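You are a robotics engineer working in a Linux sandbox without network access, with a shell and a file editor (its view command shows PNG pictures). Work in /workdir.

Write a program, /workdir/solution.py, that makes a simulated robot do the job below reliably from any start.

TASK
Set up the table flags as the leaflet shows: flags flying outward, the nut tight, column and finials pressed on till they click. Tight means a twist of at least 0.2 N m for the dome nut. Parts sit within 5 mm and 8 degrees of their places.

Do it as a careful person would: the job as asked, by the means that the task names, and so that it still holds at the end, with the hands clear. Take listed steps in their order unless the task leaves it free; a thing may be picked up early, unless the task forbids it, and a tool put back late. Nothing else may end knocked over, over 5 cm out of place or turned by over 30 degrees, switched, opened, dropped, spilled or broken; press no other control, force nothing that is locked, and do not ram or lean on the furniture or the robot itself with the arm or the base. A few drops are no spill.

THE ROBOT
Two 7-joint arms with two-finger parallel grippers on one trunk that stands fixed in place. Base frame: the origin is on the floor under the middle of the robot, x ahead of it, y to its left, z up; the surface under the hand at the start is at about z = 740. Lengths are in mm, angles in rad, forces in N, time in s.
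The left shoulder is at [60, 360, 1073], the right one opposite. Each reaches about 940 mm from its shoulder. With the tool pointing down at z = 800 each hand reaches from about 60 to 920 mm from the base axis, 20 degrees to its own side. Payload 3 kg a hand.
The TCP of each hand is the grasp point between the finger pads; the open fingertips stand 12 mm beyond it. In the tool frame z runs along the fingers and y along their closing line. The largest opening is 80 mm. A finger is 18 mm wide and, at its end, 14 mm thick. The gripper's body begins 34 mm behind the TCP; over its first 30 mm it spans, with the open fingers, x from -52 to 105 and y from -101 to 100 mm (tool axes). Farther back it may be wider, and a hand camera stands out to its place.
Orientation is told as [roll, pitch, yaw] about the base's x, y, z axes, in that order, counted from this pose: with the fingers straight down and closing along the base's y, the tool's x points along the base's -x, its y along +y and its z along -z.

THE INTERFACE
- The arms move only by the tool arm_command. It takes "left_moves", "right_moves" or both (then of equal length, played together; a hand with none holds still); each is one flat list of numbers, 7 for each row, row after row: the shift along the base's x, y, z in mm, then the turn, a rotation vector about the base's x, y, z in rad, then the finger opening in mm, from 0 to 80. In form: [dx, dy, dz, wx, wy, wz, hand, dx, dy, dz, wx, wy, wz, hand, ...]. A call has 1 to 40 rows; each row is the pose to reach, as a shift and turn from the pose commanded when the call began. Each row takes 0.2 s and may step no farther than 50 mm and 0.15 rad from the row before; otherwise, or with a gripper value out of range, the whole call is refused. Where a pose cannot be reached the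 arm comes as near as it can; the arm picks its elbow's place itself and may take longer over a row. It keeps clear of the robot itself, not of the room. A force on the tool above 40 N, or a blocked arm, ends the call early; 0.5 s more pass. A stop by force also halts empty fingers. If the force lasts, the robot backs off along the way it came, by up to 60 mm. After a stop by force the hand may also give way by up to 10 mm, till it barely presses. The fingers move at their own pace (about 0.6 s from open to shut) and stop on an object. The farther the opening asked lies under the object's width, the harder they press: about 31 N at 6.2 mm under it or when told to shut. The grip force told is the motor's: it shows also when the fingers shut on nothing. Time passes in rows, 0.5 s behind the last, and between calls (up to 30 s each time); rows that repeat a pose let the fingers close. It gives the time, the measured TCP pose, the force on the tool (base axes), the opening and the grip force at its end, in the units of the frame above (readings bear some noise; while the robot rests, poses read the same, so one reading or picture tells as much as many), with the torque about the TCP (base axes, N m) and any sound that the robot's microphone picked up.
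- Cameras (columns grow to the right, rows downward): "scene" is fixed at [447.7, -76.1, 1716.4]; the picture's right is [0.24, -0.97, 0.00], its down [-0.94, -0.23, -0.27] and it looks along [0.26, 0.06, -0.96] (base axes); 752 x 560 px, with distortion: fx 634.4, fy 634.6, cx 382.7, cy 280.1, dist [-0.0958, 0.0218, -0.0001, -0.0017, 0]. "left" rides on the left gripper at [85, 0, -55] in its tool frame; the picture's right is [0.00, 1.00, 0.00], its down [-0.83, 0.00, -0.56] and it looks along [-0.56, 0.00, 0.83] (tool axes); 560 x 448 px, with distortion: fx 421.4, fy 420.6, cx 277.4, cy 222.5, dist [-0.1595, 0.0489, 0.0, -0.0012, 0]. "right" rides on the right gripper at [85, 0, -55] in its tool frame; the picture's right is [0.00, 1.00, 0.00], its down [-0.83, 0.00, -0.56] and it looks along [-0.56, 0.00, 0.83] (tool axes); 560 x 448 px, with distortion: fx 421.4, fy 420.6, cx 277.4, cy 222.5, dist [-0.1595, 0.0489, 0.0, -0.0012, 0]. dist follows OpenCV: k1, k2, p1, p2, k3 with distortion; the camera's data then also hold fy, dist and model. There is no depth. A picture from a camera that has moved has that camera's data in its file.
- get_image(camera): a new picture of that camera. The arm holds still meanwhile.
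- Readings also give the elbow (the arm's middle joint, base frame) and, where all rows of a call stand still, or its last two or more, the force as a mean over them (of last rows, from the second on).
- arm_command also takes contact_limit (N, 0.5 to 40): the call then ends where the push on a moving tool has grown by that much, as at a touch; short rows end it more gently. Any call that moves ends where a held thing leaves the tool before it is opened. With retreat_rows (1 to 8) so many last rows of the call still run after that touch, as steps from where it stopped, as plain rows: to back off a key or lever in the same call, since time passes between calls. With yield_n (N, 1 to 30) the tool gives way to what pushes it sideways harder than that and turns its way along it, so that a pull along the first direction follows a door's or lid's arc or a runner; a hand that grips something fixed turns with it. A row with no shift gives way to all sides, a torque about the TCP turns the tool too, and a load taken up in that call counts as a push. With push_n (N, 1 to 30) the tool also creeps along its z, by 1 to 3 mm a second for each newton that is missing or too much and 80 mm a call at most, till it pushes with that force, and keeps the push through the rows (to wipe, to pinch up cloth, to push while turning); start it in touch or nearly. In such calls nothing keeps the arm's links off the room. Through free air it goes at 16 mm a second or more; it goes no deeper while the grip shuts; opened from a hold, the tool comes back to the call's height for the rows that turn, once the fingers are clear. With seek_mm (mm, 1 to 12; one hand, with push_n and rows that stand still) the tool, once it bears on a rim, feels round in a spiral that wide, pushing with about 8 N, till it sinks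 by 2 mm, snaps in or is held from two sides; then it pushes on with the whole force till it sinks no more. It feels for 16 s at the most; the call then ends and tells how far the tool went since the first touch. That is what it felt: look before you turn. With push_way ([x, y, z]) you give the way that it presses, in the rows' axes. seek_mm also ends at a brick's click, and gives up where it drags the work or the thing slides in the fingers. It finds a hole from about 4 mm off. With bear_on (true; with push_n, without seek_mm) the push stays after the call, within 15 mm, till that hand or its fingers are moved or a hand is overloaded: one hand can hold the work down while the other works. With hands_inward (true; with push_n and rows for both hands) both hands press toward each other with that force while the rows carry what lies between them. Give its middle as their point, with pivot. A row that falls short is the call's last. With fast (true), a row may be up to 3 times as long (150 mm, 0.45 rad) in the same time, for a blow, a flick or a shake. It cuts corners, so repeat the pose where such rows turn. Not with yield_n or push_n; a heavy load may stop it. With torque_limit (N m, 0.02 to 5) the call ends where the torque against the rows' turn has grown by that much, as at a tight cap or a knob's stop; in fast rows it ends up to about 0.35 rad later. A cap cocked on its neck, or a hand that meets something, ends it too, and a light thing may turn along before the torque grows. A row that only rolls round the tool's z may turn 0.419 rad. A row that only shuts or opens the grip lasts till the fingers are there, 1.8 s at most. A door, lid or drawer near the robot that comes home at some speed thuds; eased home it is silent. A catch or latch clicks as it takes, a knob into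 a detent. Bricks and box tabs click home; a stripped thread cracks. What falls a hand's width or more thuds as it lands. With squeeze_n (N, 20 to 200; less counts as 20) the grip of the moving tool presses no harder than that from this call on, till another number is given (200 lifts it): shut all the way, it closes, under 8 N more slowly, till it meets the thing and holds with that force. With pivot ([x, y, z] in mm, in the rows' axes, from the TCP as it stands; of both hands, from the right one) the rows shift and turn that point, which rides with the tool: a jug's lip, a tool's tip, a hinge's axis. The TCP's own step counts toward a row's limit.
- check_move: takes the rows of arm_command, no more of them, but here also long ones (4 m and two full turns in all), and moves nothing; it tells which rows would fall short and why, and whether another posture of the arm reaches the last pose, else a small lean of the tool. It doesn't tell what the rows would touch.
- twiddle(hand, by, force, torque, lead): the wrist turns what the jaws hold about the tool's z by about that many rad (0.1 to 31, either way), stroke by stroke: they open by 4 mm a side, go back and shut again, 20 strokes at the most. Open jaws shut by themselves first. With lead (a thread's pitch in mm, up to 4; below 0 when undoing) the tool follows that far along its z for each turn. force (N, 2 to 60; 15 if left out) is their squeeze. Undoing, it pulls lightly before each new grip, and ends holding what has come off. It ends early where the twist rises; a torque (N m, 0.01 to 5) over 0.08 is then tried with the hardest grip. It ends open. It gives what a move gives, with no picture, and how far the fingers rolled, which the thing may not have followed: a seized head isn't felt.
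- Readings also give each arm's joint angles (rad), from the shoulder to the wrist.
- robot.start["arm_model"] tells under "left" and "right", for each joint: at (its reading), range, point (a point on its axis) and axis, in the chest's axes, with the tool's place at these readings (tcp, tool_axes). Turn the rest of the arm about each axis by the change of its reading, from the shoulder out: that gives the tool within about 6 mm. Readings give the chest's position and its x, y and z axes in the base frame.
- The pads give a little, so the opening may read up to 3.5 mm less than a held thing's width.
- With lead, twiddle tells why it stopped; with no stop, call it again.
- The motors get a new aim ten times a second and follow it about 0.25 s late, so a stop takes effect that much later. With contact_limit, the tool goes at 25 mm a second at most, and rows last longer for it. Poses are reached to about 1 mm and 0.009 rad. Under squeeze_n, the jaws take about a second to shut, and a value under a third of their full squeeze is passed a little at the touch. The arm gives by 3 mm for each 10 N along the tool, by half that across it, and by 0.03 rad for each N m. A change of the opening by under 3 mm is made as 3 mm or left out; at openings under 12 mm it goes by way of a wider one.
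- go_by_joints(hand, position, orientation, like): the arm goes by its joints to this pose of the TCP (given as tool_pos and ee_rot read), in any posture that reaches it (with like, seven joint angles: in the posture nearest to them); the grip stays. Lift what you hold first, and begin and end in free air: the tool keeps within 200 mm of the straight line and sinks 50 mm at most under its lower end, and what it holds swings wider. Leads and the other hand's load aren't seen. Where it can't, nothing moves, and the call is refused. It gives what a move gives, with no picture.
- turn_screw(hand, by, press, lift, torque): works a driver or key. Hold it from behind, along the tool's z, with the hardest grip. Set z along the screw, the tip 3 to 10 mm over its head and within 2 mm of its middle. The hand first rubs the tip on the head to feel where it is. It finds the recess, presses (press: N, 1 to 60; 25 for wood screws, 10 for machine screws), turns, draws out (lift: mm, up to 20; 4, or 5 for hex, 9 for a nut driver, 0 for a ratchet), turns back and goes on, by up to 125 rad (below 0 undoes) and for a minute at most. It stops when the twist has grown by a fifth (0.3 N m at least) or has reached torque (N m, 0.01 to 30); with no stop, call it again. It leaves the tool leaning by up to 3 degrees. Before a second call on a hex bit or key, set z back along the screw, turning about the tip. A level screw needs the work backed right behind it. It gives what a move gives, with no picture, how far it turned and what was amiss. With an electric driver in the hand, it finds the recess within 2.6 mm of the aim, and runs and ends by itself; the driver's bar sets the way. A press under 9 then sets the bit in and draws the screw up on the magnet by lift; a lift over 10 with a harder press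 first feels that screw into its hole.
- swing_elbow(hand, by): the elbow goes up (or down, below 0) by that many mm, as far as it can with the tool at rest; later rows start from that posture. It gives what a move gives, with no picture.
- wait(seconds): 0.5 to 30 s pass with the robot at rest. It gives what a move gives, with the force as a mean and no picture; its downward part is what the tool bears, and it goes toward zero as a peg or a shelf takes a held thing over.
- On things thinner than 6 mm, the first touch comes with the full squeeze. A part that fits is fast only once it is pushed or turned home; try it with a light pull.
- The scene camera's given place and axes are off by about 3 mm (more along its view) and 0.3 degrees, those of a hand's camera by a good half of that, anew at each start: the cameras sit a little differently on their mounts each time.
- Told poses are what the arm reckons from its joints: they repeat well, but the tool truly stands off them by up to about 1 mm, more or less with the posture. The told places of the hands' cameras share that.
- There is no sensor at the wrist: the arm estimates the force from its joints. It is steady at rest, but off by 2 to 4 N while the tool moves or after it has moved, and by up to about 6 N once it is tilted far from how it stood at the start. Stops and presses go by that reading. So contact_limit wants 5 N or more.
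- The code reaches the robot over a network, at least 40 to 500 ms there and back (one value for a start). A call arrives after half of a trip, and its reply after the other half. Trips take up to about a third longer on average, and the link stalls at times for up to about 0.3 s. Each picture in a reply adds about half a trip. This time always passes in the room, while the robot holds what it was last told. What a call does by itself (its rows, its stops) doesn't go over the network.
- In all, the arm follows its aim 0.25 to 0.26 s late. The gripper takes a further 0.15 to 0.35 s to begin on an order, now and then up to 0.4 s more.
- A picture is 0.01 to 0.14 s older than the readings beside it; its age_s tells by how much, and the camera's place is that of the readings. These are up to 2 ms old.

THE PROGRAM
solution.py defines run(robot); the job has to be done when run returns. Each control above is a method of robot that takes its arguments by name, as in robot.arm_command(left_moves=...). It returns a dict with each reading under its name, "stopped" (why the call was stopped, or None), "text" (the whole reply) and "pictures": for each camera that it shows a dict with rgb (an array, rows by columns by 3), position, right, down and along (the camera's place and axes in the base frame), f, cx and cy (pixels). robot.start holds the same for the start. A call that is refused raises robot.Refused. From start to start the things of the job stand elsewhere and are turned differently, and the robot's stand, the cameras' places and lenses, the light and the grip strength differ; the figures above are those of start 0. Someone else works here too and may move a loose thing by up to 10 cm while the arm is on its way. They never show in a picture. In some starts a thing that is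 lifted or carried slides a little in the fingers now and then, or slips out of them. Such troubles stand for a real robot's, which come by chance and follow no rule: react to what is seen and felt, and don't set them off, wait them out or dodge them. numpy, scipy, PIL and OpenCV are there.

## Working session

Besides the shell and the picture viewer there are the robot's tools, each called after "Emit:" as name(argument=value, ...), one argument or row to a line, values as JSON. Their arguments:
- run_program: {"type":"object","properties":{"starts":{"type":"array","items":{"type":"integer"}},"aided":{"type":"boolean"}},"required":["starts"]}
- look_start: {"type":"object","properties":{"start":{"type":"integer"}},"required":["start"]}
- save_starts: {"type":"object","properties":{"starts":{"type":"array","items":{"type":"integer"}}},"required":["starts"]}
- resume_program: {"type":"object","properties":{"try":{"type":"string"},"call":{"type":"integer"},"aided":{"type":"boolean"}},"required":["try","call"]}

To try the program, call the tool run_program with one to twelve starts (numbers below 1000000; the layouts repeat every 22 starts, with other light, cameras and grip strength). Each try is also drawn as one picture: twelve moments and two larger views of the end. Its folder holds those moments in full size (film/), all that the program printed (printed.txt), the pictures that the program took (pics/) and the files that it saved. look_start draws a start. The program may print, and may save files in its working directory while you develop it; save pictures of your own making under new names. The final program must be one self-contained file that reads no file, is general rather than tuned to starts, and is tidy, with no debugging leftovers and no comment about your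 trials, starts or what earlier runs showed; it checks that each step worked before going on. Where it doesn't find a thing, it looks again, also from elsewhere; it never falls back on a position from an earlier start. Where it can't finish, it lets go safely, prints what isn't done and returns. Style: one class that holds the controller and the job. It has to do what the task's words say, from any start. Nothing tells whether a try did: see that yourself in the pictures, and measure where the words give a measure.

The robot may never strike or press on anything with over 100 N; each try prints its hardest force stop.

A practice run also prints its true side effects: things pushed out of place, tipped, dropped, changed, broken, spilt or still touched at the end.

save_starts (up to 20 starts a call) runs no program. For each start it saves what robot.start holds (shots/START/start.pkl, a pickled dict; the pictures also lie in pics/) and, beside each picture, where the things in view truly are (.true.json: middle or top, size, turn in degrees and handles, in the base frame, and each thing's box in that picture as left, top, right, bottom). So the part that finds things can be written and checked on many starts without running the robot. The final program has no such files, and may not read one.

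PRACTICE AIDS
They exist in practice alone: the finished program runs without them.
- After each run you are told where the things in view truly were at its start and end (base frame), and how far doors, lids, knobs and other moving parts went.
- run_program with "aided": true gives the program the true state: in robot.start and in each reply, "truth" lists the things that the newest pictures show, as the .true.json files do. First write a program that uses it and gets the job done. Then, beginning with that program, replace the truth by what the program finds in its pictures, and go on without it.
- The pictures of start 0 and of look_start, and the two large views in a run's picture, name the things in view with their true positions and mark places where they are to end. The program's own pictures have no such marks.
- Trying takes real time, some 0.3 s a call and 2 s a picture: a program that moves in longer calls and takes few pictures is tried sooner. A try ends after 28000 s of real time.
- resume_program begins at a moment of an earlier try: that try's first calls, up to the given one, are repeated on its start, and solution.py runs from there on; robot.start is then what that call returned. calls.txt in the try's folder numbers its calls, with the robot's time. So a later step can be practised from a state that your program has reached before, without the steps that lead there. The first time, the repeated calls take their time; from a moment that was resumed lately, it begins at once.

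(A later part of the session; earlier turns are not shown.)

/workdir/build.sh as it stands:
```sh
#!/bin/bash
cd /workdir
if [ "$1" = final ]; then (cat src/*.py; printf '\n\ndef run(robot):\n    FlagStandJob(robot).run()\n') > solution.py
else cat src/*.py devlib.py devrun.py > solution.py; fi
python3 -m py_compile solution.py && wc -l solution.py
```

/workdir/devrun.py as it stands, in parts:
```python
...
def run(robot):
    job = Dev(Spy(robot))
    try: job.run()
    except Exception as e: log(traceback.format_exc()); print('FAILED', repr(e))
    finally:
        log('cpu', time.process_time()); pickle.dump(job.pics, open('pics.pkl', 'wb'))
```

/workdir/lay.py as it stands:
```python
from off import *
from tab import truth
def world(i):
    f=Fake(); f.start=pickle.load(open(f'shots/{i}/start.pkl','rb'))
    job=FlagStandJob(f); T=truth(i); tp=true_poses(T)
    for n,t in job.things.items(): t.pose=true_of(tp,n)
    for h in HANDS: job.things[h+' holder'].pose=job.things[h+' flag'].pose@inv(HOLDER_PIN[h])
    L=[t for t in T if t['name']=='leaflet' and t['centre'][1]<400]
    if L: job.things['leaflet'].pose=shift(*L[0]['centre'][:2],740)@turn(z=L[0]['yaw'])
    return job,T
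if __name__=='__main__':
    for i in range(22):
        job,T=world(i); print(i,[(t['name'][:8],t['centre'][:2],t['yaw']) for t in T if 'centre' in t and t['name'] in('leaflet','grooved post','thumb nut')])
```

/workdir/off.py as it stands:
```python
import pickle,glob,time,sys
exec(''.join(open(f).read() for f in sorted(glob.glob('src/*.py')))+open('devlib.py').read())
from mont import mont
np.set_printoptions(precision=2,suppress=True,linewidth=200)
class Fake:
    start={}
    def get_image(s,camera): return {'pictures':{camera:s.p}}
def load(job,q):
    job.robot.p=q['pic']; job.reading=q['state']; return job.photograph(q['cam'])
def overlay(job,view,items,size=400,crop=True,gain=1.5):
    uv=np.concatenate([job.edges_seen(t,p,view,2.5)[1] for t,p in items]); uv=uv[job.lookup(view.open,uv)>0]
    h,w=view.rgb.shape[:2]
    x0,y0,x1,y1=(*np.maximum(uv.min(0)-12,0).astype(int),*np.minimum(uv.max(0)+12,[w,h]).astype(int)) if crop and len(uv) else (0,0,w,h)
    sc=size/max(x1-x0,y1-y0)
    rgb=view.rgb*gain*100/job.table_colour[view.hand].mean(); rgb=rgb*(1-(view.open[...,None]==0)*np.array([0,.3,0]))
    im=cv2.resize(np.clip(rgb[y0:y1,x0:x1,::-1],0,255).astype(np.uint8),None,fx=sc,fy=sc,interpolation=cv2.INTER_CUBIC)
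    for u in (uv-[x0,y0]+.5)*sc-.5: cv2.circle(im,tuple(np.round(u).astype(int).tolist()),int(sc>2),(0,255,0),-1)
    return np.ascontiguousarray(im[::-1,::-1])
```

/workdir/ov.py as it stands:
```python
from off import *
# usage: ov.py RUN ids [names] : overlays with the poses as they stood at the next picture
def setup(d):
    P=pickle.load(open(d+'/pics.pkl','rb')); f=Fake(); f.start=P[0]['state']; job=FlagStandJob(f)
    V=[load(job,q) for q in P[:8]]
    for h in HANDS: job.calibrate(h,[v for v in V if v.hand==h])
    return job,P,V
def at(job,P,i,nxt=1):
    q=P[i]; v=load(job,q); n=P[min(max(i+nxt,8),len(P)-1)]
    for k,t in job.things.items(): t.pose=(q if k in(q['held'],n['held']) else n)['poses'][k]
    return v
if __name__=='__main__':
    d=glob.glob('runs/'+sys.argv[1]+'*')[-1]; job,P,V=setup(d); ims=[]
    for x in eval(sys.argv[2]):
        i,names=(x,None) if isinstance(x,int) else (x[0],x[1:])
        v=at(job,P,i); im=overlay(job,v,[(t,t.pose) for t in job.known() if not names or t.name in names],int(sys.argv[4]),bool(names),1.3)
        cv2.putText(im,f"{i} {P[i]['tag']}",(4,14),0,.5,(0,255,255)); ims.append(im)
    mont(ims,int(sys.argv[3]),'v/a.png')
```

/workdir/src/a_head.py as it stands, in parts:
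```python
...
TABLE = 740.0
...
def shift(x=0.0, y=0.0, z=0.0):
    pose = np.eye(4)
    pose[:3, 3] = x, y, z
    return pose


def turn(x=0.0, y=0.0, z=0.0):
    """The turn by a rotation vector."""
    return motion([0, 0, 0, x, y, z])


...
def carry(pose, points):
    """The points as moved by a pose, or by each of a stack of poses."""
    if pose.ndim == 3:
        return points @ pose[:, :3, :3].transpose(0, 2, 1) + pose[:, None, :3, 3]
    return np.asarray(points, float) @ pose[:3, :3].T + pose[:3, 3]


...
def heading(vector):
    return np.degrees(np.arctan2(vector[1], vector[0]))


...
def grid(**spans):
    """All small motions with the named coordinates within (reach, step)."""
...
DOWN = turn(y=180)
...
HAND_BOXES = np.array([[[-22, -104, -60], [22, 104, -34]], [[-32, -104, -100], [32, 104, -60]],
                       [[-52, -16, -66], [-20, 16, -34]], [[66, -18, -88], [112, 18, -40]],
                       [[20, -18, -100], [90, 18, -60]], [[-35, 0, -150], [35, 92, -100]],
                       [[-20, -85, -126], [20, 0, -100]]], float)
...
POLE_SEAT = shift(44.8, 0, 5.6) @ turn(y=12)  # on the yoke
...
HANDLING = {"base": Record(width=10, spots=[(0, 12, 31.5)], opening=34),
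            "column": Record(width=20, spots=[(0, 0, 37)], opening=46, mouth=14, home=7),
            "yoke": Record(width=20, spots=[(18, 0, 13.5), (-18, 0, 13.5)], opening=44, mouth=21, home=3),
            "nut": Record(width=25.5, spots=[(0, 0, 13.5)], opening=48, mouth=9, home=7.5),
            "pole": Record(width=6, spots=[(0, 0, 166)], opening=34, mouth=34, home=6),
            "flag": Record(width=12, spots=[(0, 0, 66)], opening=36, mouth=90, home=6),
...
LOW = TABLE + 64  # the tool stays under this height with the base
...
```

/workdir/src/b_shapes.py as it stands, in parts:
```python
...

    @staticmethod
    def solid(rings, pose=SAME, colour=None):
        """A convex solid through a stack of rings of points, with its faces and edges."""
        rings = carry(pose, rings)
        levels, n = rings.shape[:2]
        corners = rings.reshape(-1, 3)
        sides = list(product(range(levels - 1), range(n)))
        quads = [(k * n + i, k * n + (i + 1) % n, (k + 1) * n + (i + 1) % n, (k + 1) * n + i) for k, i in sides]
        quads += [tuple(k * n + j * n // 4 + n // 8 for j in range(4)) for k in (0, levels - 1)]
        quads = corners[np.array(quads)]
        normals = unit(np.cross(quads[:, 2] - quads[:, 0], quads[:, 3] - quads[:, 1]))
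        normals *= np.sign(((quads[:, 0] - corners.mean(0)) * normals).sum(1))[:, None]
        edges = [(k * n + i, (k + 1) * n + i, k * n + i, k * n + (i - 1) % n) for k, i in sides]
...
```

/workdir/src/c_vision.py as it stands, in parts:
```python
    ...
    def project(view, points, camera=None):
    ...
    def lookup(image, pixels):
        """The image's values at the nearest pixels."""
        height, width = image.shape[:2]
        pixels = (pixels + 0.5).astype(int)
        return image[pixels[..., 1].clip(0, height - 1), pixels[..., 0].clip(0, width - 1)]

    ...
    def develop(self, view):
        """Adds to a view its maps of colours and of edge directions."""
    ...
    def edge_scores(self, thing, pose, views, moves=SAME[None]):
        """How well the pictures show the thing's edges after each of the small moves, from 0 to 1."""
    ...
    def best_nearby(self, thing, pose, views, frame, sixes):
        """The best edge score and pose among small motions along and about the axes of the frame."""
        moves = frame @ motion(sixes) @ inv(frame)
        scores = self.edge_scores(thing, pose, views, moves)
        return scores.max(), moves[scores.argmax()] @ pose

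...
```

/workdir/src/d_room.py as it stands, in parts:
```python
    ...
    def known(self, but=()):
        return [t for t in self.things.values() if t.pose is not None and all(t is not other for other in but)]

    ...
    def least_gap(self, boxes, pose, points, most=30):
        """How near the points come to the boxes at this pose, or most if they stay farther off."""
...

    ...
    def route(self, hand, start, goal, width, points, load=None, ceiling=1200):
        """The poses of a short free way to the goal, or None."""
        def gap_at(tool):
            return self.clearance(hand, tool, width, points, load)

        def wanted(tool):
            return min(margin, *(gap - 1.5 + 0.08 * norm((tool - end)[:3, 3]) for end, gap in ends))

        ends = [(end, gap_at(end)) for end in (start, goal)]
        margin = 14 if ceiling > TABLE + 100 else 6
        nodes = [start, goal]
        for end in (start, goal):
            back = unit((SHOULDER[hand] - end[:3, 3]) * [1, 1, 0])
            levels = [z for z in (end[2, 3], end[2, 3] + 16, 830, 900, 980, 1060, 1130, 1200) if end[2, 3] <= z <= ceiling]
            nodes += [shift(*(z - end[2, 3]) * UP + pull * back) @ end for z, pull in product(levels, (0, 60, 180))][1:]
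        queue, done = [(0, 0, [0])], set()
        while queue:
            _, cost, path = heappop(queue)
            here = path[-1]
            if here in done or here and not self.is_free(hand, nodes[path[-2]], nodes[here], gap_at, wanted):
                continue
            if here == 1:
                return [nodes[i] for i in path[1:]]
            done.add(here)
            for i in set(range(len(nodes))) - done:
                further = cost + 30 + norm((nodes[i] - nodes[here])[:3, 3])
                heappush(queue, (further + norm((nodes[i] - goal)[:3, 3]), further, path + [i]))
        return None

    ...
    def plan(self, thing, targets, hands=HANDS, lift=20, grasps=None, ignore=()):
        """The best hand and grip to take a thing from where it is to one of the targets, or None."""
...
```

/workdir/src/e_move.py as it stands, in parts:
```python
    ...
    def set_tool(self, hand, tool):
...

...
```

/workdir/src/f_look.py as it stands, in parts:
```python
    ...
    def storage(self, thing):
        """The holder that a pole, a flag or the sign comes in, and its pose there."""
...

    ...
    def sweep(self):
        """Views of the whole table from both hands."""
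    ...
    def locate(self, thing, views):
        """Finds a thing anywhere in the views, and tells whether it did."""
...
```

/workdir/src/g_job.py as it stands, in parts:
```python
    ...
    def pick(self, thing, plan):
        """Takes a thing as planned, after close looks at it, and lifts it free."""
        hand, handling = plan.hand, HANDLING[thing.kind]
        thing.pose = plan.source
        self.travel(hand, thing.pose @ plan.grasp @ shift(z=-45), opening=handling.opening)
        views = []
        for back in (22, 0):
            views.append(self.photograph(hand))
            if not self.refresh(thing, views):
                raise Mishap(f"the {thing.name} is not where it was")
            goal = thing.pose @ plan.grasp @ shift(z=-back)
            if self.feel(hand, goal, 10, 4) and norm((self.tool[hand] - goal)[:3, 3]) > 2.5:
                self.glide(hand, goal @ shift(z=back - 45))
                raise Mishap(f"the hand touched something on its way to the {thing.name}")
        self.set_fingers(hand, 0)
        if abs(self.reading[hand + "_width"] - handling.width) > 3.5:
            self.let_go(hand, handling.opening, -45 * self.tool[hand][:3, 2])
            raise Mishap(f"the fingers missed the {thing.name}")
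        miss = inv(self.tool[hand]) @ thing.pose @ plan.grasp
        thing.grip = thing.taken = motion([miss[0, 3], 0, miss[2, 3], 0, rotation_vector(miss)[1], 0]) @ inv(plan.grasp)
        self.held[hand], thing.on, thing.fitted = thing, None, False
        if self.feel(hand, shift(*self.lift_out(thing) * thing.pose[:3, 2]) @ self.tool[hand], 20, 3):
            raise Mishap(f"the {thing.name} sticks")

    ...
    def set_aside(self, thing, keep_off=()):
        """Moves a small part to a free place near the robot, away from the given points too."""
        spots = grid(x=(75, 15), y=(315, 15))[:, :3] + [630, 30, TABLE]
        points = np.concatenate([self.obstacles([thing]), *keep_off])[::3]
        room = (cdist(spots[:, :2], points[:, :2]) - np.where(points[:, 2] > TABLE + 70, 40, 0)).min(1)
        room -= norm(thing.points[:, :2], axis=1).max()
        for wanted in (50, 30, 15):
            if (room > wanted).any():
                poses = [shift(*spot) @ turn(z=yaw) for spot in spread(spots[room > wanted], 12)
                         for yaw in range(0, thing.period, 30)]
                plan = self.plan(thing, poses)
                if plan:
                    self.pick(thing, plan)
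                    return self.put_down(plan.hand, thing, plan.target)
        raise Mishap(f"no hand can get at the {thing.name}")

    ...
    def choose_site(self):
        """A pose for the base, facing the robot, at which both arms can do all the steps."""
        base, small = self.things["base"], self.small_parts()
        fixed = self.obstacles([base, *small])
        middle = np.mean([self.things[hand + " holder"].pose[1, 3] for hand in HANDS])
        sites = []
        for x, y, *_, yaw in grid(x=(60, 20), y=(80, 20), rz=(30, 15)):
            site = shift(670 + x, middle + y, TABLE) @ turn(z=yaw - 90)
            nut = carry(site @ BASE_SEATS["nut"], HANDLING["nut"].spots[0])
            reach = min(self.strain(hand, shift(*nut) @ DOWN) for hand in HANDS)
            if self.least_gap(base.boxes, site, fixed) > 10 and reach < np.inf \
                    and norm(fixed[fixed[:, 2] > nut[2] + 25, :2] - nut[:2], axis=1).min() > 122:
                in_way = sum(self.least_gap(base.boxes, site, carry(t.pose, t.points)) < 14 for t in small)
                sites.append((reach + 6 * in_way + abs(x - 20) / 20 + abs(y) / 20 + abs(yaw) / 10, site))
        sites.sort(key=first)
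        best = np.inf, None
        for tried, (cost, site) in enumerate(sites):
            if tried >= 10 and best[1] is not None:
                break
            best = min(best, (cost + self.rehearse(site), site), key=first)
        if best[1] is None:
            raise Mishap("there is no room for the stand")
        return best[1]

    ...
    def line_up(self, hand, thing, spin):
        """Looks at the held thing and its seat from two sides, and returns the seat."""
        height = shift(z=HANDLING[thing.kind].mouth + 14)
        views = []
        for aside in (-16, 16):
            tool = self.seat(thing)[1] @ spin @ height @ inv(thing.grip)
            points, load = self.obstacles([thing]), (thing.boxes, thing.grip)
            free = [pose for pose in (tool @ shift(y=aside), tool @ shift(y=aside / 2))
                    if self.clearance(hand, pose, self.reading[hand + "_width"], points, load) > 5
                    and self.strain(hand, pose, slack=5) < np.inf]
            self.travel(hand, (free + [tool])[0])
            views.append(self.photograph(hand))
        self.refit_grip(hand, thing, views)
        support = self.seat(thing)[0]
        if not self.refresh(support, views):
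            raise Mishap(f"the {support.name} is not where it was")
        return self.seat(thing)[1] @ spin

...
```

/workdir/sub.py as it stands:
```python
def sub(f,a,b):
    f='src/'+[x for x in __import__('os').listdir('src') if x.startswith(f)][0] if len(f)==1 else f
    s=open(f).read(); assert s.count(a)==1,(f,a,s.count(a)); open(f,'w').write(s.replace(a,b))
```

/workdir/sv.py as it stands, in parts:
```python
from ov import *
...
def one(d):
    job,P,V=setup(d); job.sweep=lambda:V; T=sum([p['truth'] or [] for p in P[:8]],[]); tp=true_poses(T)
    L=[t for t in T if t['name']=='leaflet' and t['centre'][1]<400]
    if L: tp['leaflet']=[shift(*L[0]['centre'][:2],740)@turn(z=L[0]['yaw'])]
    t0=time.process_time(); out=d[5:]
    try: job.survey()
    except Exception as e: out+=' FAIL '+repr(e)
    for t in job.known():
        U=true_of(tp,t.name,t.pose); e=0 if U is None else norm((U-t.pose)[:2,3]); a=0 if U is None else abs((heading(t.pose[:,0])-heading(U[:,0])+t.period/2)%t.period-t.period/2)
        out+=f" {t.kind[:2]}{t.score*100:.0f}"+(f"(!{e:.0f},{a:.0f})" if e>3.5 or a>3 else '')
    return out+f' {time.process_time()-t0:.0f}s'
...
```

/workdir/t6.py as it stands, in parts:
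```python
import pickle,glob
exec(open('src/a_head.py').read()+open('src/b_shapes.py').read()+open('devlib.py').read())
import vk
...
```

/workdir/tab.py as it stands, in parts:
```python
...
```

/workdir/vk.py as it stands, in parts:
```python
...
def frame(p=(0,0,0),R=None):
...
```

```bash
cd /workdir && python3 - <<'E'
from sub import sub
sub('f','''limits = dict(around=turn(z=-90), swing=35)''','''limits = dict(around=shift(1200) @ turn(z=-90), reach=500, swing=35)''')
E
sed -i 's/norm((U-t.pose)\[:2,3\])/norm((carry(U,t.middle)-carry(t.pose,t.middle))[:2])/' sv.py
export OMP_NUM_THREADS=1 OPENBLAS_NUM_THREADS=1; python3 sv.py 015 016 021_start0
cat > t10.py <<'E'
from lay import *
out={}
for i in range(22):
    job,T=world(i); p=job.robot.start['pictures']['scene']
    pose=shift(*p['position']); pose[:3,:3]=np.c_[p['right'],p['down'],p['along']]
    v=Record(hand='scene',tool=shift(z=5000),pose=pose,rgb=p['rgb'].astype(np.float32),focal=np.array([p['f'],p['fy']]),centre=np.array([p['cx'],p['cy']]),dist=p['dist'],width=80)
    job.open_area=lambda v:cv2.erode(np.pad(np.ones((558,750),np.uint8),1),np.ones((5,5),np.uint8))
    job.table_colour['scene']=np.median(job.lookup(v.rgb,job.project(v,grid(x=(120,8),y=(340,8))[:,:3]+[790,20,TABLE])),0); job.develop(v)
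    L=job.things['leaflet']; ok=job.locate(L,[v]); out[i]=L.pose
    print(i,round(L.score,2),None if L.pose is None else (L.pose[:2,3].round(),round(heading(L.pose[:,0]))),job.things['base'].pose[:2,3],end=' | ')
pickle.dump(out,open('leaflets.pkl','wb'))
E
python3 t10.py
```

```text
015_start5 ba62 co31 yo70 nu44 si65 le68 fi48 po38 fl72 ho52 fi45 po35 fl60 ho56 10s
016_start6 ba64 co39 yo68 nu35 si64 le57 fi49 po42 fl67 ho55 fi49 po38 fl57 ho54 10s
021_start0 ba65 co42 yo70 nu34 si67 le60 fi47 po58 fl72 ho57 fi43 po45 fl62 ho60 10s
0 0.15 None [743. -61.] | 1 0.3 (array([1017.,  -51.]), -84) [746. -20.] | 2 0.4 (array([1149., -158.]), -78) [774. -84.] | 3 0.15 None [818. 112.] | 4 0.38 (array([1053.,   99.]), -96) [796.  68.] | 5 0.36 (array([1056.,  -50.]), -83) [776. -31.] | 6 0.22 None [756.  25.] | 7 0.37 (array([1013.,  143.]), -94) [727.  16.] | 8 0.37 (array([1032.,  -67.]), -88) [739.  -9.] | 9 0.13 None [815.  -4.] | 10 0.1 None [783.  95.] | 11 0.2 None [738.  18.] | 12 0.24 None [767. -35.] | 13 0.37 (array([1068.,  102.]), -84) [746.  42.] | 14 0.15 None [738. -10.] | 15 0.55 (array([1088.,  -38.]), -97) [741. -51.] | 16 0.51 (array([1101.,   75.]), -88) [765.  42.] | 17 0.17 None [735. -72.] | 18 0.34 (array([1067.,  -31.]), -81) [730.  26.] | 19 0.31 (array([1017.,  -31.]), -96) [776.  -6.] | 20 0.33 (array([1055., -144.]), -92) [723. -62.] | 21 0.39 (array([1067.,   10.]), -92) [706.  55.] | 
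```

```bash
cd /workdir && python3 - <<'E'
from sub import sub
sub('d','''        margin = 14 if ceiling > TABLE + 100 else 6
''','''        margin, least = (14, 1) if ceiling > LOW else (7, 6)
        if ends[1][1] < least:
            return None
''')
sub('d','''    @staticmethod
    def grasps(thing):
        """The ways to hold a thing, each as a cost and the tool's pose in the thing's frame."""
        yaws = {"base": (0, 90, 180, 270), "flag": (0, 180), "sign": (0, 180)}.get(thing.kind, (0,))
        floor = 18 if thing.kind == "base" else 0
        result = []
        for spot, yaw, tilt in product(HANDLING[thing.kind].spots, yaws, range(-50, 51, 10)):
            grasp = shift(*spot) @ shift(z=-5) @ turn(z=yaw) @ turn(y=tilt) @ shift(z=5) @ DOWN
            lowest = carry(grasp, [[9.5, 0, 12], [-9.5, 0, 12]])[:, 2].min()
            result.append((abs(tilt) / 4, shift(z=max(0, floor + 1.5 - lowest)) @ grasp))
        return sorted(result, key=first)
''','''    def grasps(self, thing, rough=False):
        """The ways to hold a thing, each as a cost and the tool's pose in the thing's frame.

        Rough ones do for moving a thing about the table, but not for fitting it.
        """
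        yaws = {"base": (0, 90, 180, 270), "flag": (0, 180), "sign": (0, 180)}.get(thing.kind, (0,))
        spots = [(0, shift(*HANDLING[thing.kind].spot) @ turn(z=yaw)) for yaw in yaws]
        if thing.kind == "yoke":
            spots += [(1, shift(x) @ spots[0][1]) for x in (-16, 8)]
            spots += [(4, POLE_SEAT @ shift(z=27) @ turn(z=yaw)) for yaw in range(0, 360, 30) if rough]
        floor = 18 if thing.kind == "base" else 0
        result = []
        for (cost, spot), tilt in product(spots, range(-50, 51, 10)):
            grasp = spot @ shift(z=-5) @ turn(y=tilt) @ shift(z=5) @ DOWN
            lowest = carry(grasp, [[9.5, 0, 12], [-9.5, 0, 12]])[:, 2].min()
            grasp = shift(z=max(0, floor + 1.5 - lowest)) @ grasp
            if self.least_gap(HAND_BOXES, grasp, thing.points) > 2:
                result.append((cost + abs(tilt) / 4, grasp))
        return sorted(result, key=first)
''')
s=open('src/a_head.py').read()
s=s.replace('spots=[(18, 0, 13.5), (-18, 0, 13.5)]','spots=[(0, 0, 13.5)]')
import re
s=re.sub(r'spots=\[(\([^)]*\))\]',r'spot=\1',s); open('src/a_head.py','w').write(s)
sub('g','HANDLING["nut"].spots[0]','HANDLING["nut"].spot')
sub('g','plan = self.plan(thing, poses)','plan = self.plan(thing, poses, grasps=self.grasps(thing, rough=True))')
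sub('g','handling.width) > 3.5','handling.width) > 1.5 + 0.2 * handling.width')
sub('g','for aside in (-16, 16):','for aside in (-34, 34):')
sub('c','''        scores = self.edge_scores(thing, pose, views, moves)
''','''        scores = self.edge_scores(thing, pose, views, moves) - 0.005 * norm(sixes, axis=1)
''')
E
cat > dry.py <<'E'
from lay import *
import traceback
from multiprocessing import Pool
LEAF={1:(1009,-45,-84),2:(1085,-171,-79),4:(1050,98,-96),5:(1045,-53,-83),6:(998,48,-93)}
for d in glob.glob('runs/*/leaf.txt'): LEAF[int(d.split('start')[1].split('/')[0])%22]=eval(open(d).read())
class Dry(FlagStandJob):
    def send(s,hand,poses,**o):
        s.set_tool(hand,poses[-1]); s.reading=dict(s.reading); s.heard='snap'; s.reading[hand+'_width']=s.opening[hand] or s.w; s.reading['stopped']=None; return False
    def photograph(s,h): return None
    def refresh(s,*a,**k): return True
    def refit_grip(s,*a): return False
    def survey(s): s.table_colour=dict(left=1,right=1); s.sweep()
    def screw_on(s,*a): pass
    def inspect(s): return True
    def pick(s,t,p):
        s.w=HANDLING[t.kind].width; s.out.append(f"{t.name[0] if ' ' in t.name else ''}{t.kind[:3]}:{p.hand[0].upper()}{p.cost:.0f}/{np.degrees(np.arccos(np.clip(-p.grasp[2,2],-1,1))):.0f}"); super().pick(t,p)
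    def put_down(s,h,t,p,*a): s.out[-1]+=f">{p[0,3]:.0f},{p[1,3]:.0f}"+(f",{heading(p[:,0]):.0f}" if t.kind=='base' else ''); super().put_down(h,t,p,*a)
def make(i):
    job,T=world(i%22); job.__class__=Dry; job.out=[]; job.robot.Refused=KeyError; L=job.things['leaflet']; b=job.things['base'].pose
    for t in job.things.values():
        if t.kind in('flag','pole','sign'): t.on,t.pose=job.storage(t)
    if i%22 in LEAF: x,y,a=LEAF[i%22]; L.pose=shift(x,y,740)@turn(z=a)
    else:
        L.pose=shift(b[0,3]+240,b[1,3],740)@turn(z=-90)
        while job.least_gap(L.boxes,L.pose,np.concatenate([carry(t.pose,t.points) for t in job.known([L])]))<20: L.pose=shift(5)@L.pose
    return job
def one(i):
    job=make(i); t0=time.process_time()
    if any(t.pose is None for t in job.things.values()): return f'{i} missing {[t.name for t in job.things.values() if t.pose is None]}'
    import off; off.print=lambda *a:job.out.append('!!'+' '.join(map(str,a)))
    try: job.run()
    except Exception as e: job.out.append('FAIL '+(repr(e) if isinstance(e,Mishap) else traceback.format_exc()))
    return f"{i} {time.process_time()-t0:.0f}s "+' '.join(job.out)
if __name__=='__main__':
    for r in Pool(2).imap(one,eval(sys.argv[1])): print(r,flush=True)
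E
export OMP_NUM_THREADS=1 OPENBLAS_NUM_THREADS=1; time python3 dry.py "range(22)"
```

```text
0 10s bas:R2/0>710,-73,-90 col:R0/0 yok:R6/0 nut:R5/0 lpol:L5/10 rpol:R4/10 lfla:L7/0 rfla:R11/0 !!the right arm has no free way rfla:R11/0 !!the right arm has no free way FAIL Mishap('the right arm has no free way')
1 10s bas:R4/0>690,-34,-90 col:R0/0 yok:R4/0 nut:R4/0 lpol:L1/0 rpol:R2/0 lfla:L5/0 rfla:R5/0 lfin:L2/0 rfin:R3/0 sig:L2/0
2 40s yok:R4/0>555,225 bas:R4/0>650,-85,-120 col:R1/0 yok:L5/0 nut:R1/0 rfin:R5/10>600,165 lpol:L6/20 rpol:R3/10 lfla:L12/0 rfla:R8/10 lfin:L5/0 rfin:R4/0 sig:L17/10
3 7s bas:L7/10>710,104,-120 col:L1/0 !!no hand can get at the yoke !!no hand can get at the yoke FAIL Mishap('no hand can get at the yoke')
4 10s bas:L8/10>710,89,-105 col:L0/0 yok:L7/0 nut:L2/0 lpol:L1/0 rpol:R6/20 lfla:L6/0 rfla:R9/10 lfin:L3/0 rfin:R2/0 sig:L3/0
5 5s bas:R6/10>690,-56,-75 !!no hand can get at the column !!no hand can get at the column FAIL Mishap('no hand can get at the column')
6 9s bas:L5/10>730,24,-90 col:L3/0 yok:L5/0 nut:L4/0 lpol:L1/0 rpol:R1/0 lfla:L6/0 rfla:R6/0 lfin:L3/0 rfin:R3/0 sig:L5/0 !!the left arm has no free way FAIL Mishap('the left arm has no free way')
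7 6s bas:L4/0>710,11,-90 !!no hand can get at the column !!no hand can get at the column FAIL Mishap('no hand can get at the column')
8 6s bas:R3/0>690,-11,-105 !!no hand can get at the column !!no hand can get at the column FAIL Mishap('no hand can get at the column')
9 17s yok:R4/0>555,165 nut:R1/0>570,-240 col:R0/0>555,-60 bas:R13/20>690,-59,-75 col:R0/0 yok:R3/0 nut:R2/0 lfin:L1/0>555,-150 lpol:L3/10 rpol:R3/0 lfla:L5/0 rfla:R9/10 lfin:L2/0 rfin:R3/0 sig:L4/0
10 10s bas:L4/0>710,70,-105 col:L1/0 yok:L3/0 nut:L2/0 lpol:L2/0 rpol:R3/0 lfla:L6/0 rfla:R5/0 lfin:L3/0 rfin:R2/0 sig:L2/0 !!the left arm has no free way sig:L2/0 !!the left arm has no free way FAIL Mishap('the left arm has no free way')
11 10s bas:L4/10>730,30,-90 col:L3/0 yok:L6/0 nut:L3/0 !!no hand can get at the left finial !!no hand can get at the left finial FAIL Mishap('no hand can get at the left finial')
12 10s bas:R5/0>710,-89,-75 col:R0/0 yok:R3/0 !!no hand can get at the nut !!no hand can get at the nut FAIL Mishap('no hand can get at the nut')
13 8s bas:L3/0>690,52,-105 col:L1/0 yok:L3/0 !!no hand can get at the nut !!no hand can get at the nut FAIL Mishap('no hand can get at the nut')
14 5s bas:R4/0>690,-28,-90 !!no hand can get at the column !!no hand can get at the column FAIL Mishap('no hand can get at the column')
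15 13s bas:R3/0>690,-93,-90 col:R14/10 yok:R5/12>555,105 yok:R3/0 nut:R6/0 lpol:L1/0 rpol:R1/0 lfla:L5/0 rfla:R6/0 lfin:L2/0 rfin:R3/0 sig:L2/0
16 9s bas:L4/0>690,6,-90 col:L2/0 yok:L3/0 nut:R2/0 !!no hand can get at the right finial !!no hand can get at the right finial FAIL Mishap('no hand can get at the right finial')
17 9s bas:R1/0>690,-68,-105 col:L8/10 yok:R3/0 nut:R2/0 !!no hand can get at the left finial !!no hand can get at the left finial FAIL Mishap('no hand can get at the left finial')
18 7s bas:L3/10>710,7,-105 col:R3/0 yok:L10/0 nut:L3/0 !!no hand can get at the right finial !!no hand can get at the right finial FAIL Mishap('no hand can get at the right finial')
19 12s bas:R9/10>710,-31,-90 col:L3/0 yok:R3/0 nut:R2/0 lpol:L2/0 rpol:R3/0 lfla:L5/0 rfla:R5/0 lfin:L7/10 rfin:R3/0 sig:L2/0
20 7s bas:R2/0>690,-43,-75 col:R0/0 yok:R3/0 nut:R2/0 !!no hand can get at the right finial !!no hand can get at the right finial FAIL Mishap('no hand can get at the right finial')
21 5s bas:L0/0>690,45,-105 col:L1/0 !!no hand can get at the yoke !!no hand can get at the yoke FAIL Mishap('no hand can get at the yoke')
real	1m54.375s
user	3m45.289s
sys	0m0.904s
```

```bash
cd /workdir && ./build.sh && sed -i 's/    try: job.run()/    try: job.sweep()/' solution.py
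```

```text
1308 solution.py
```

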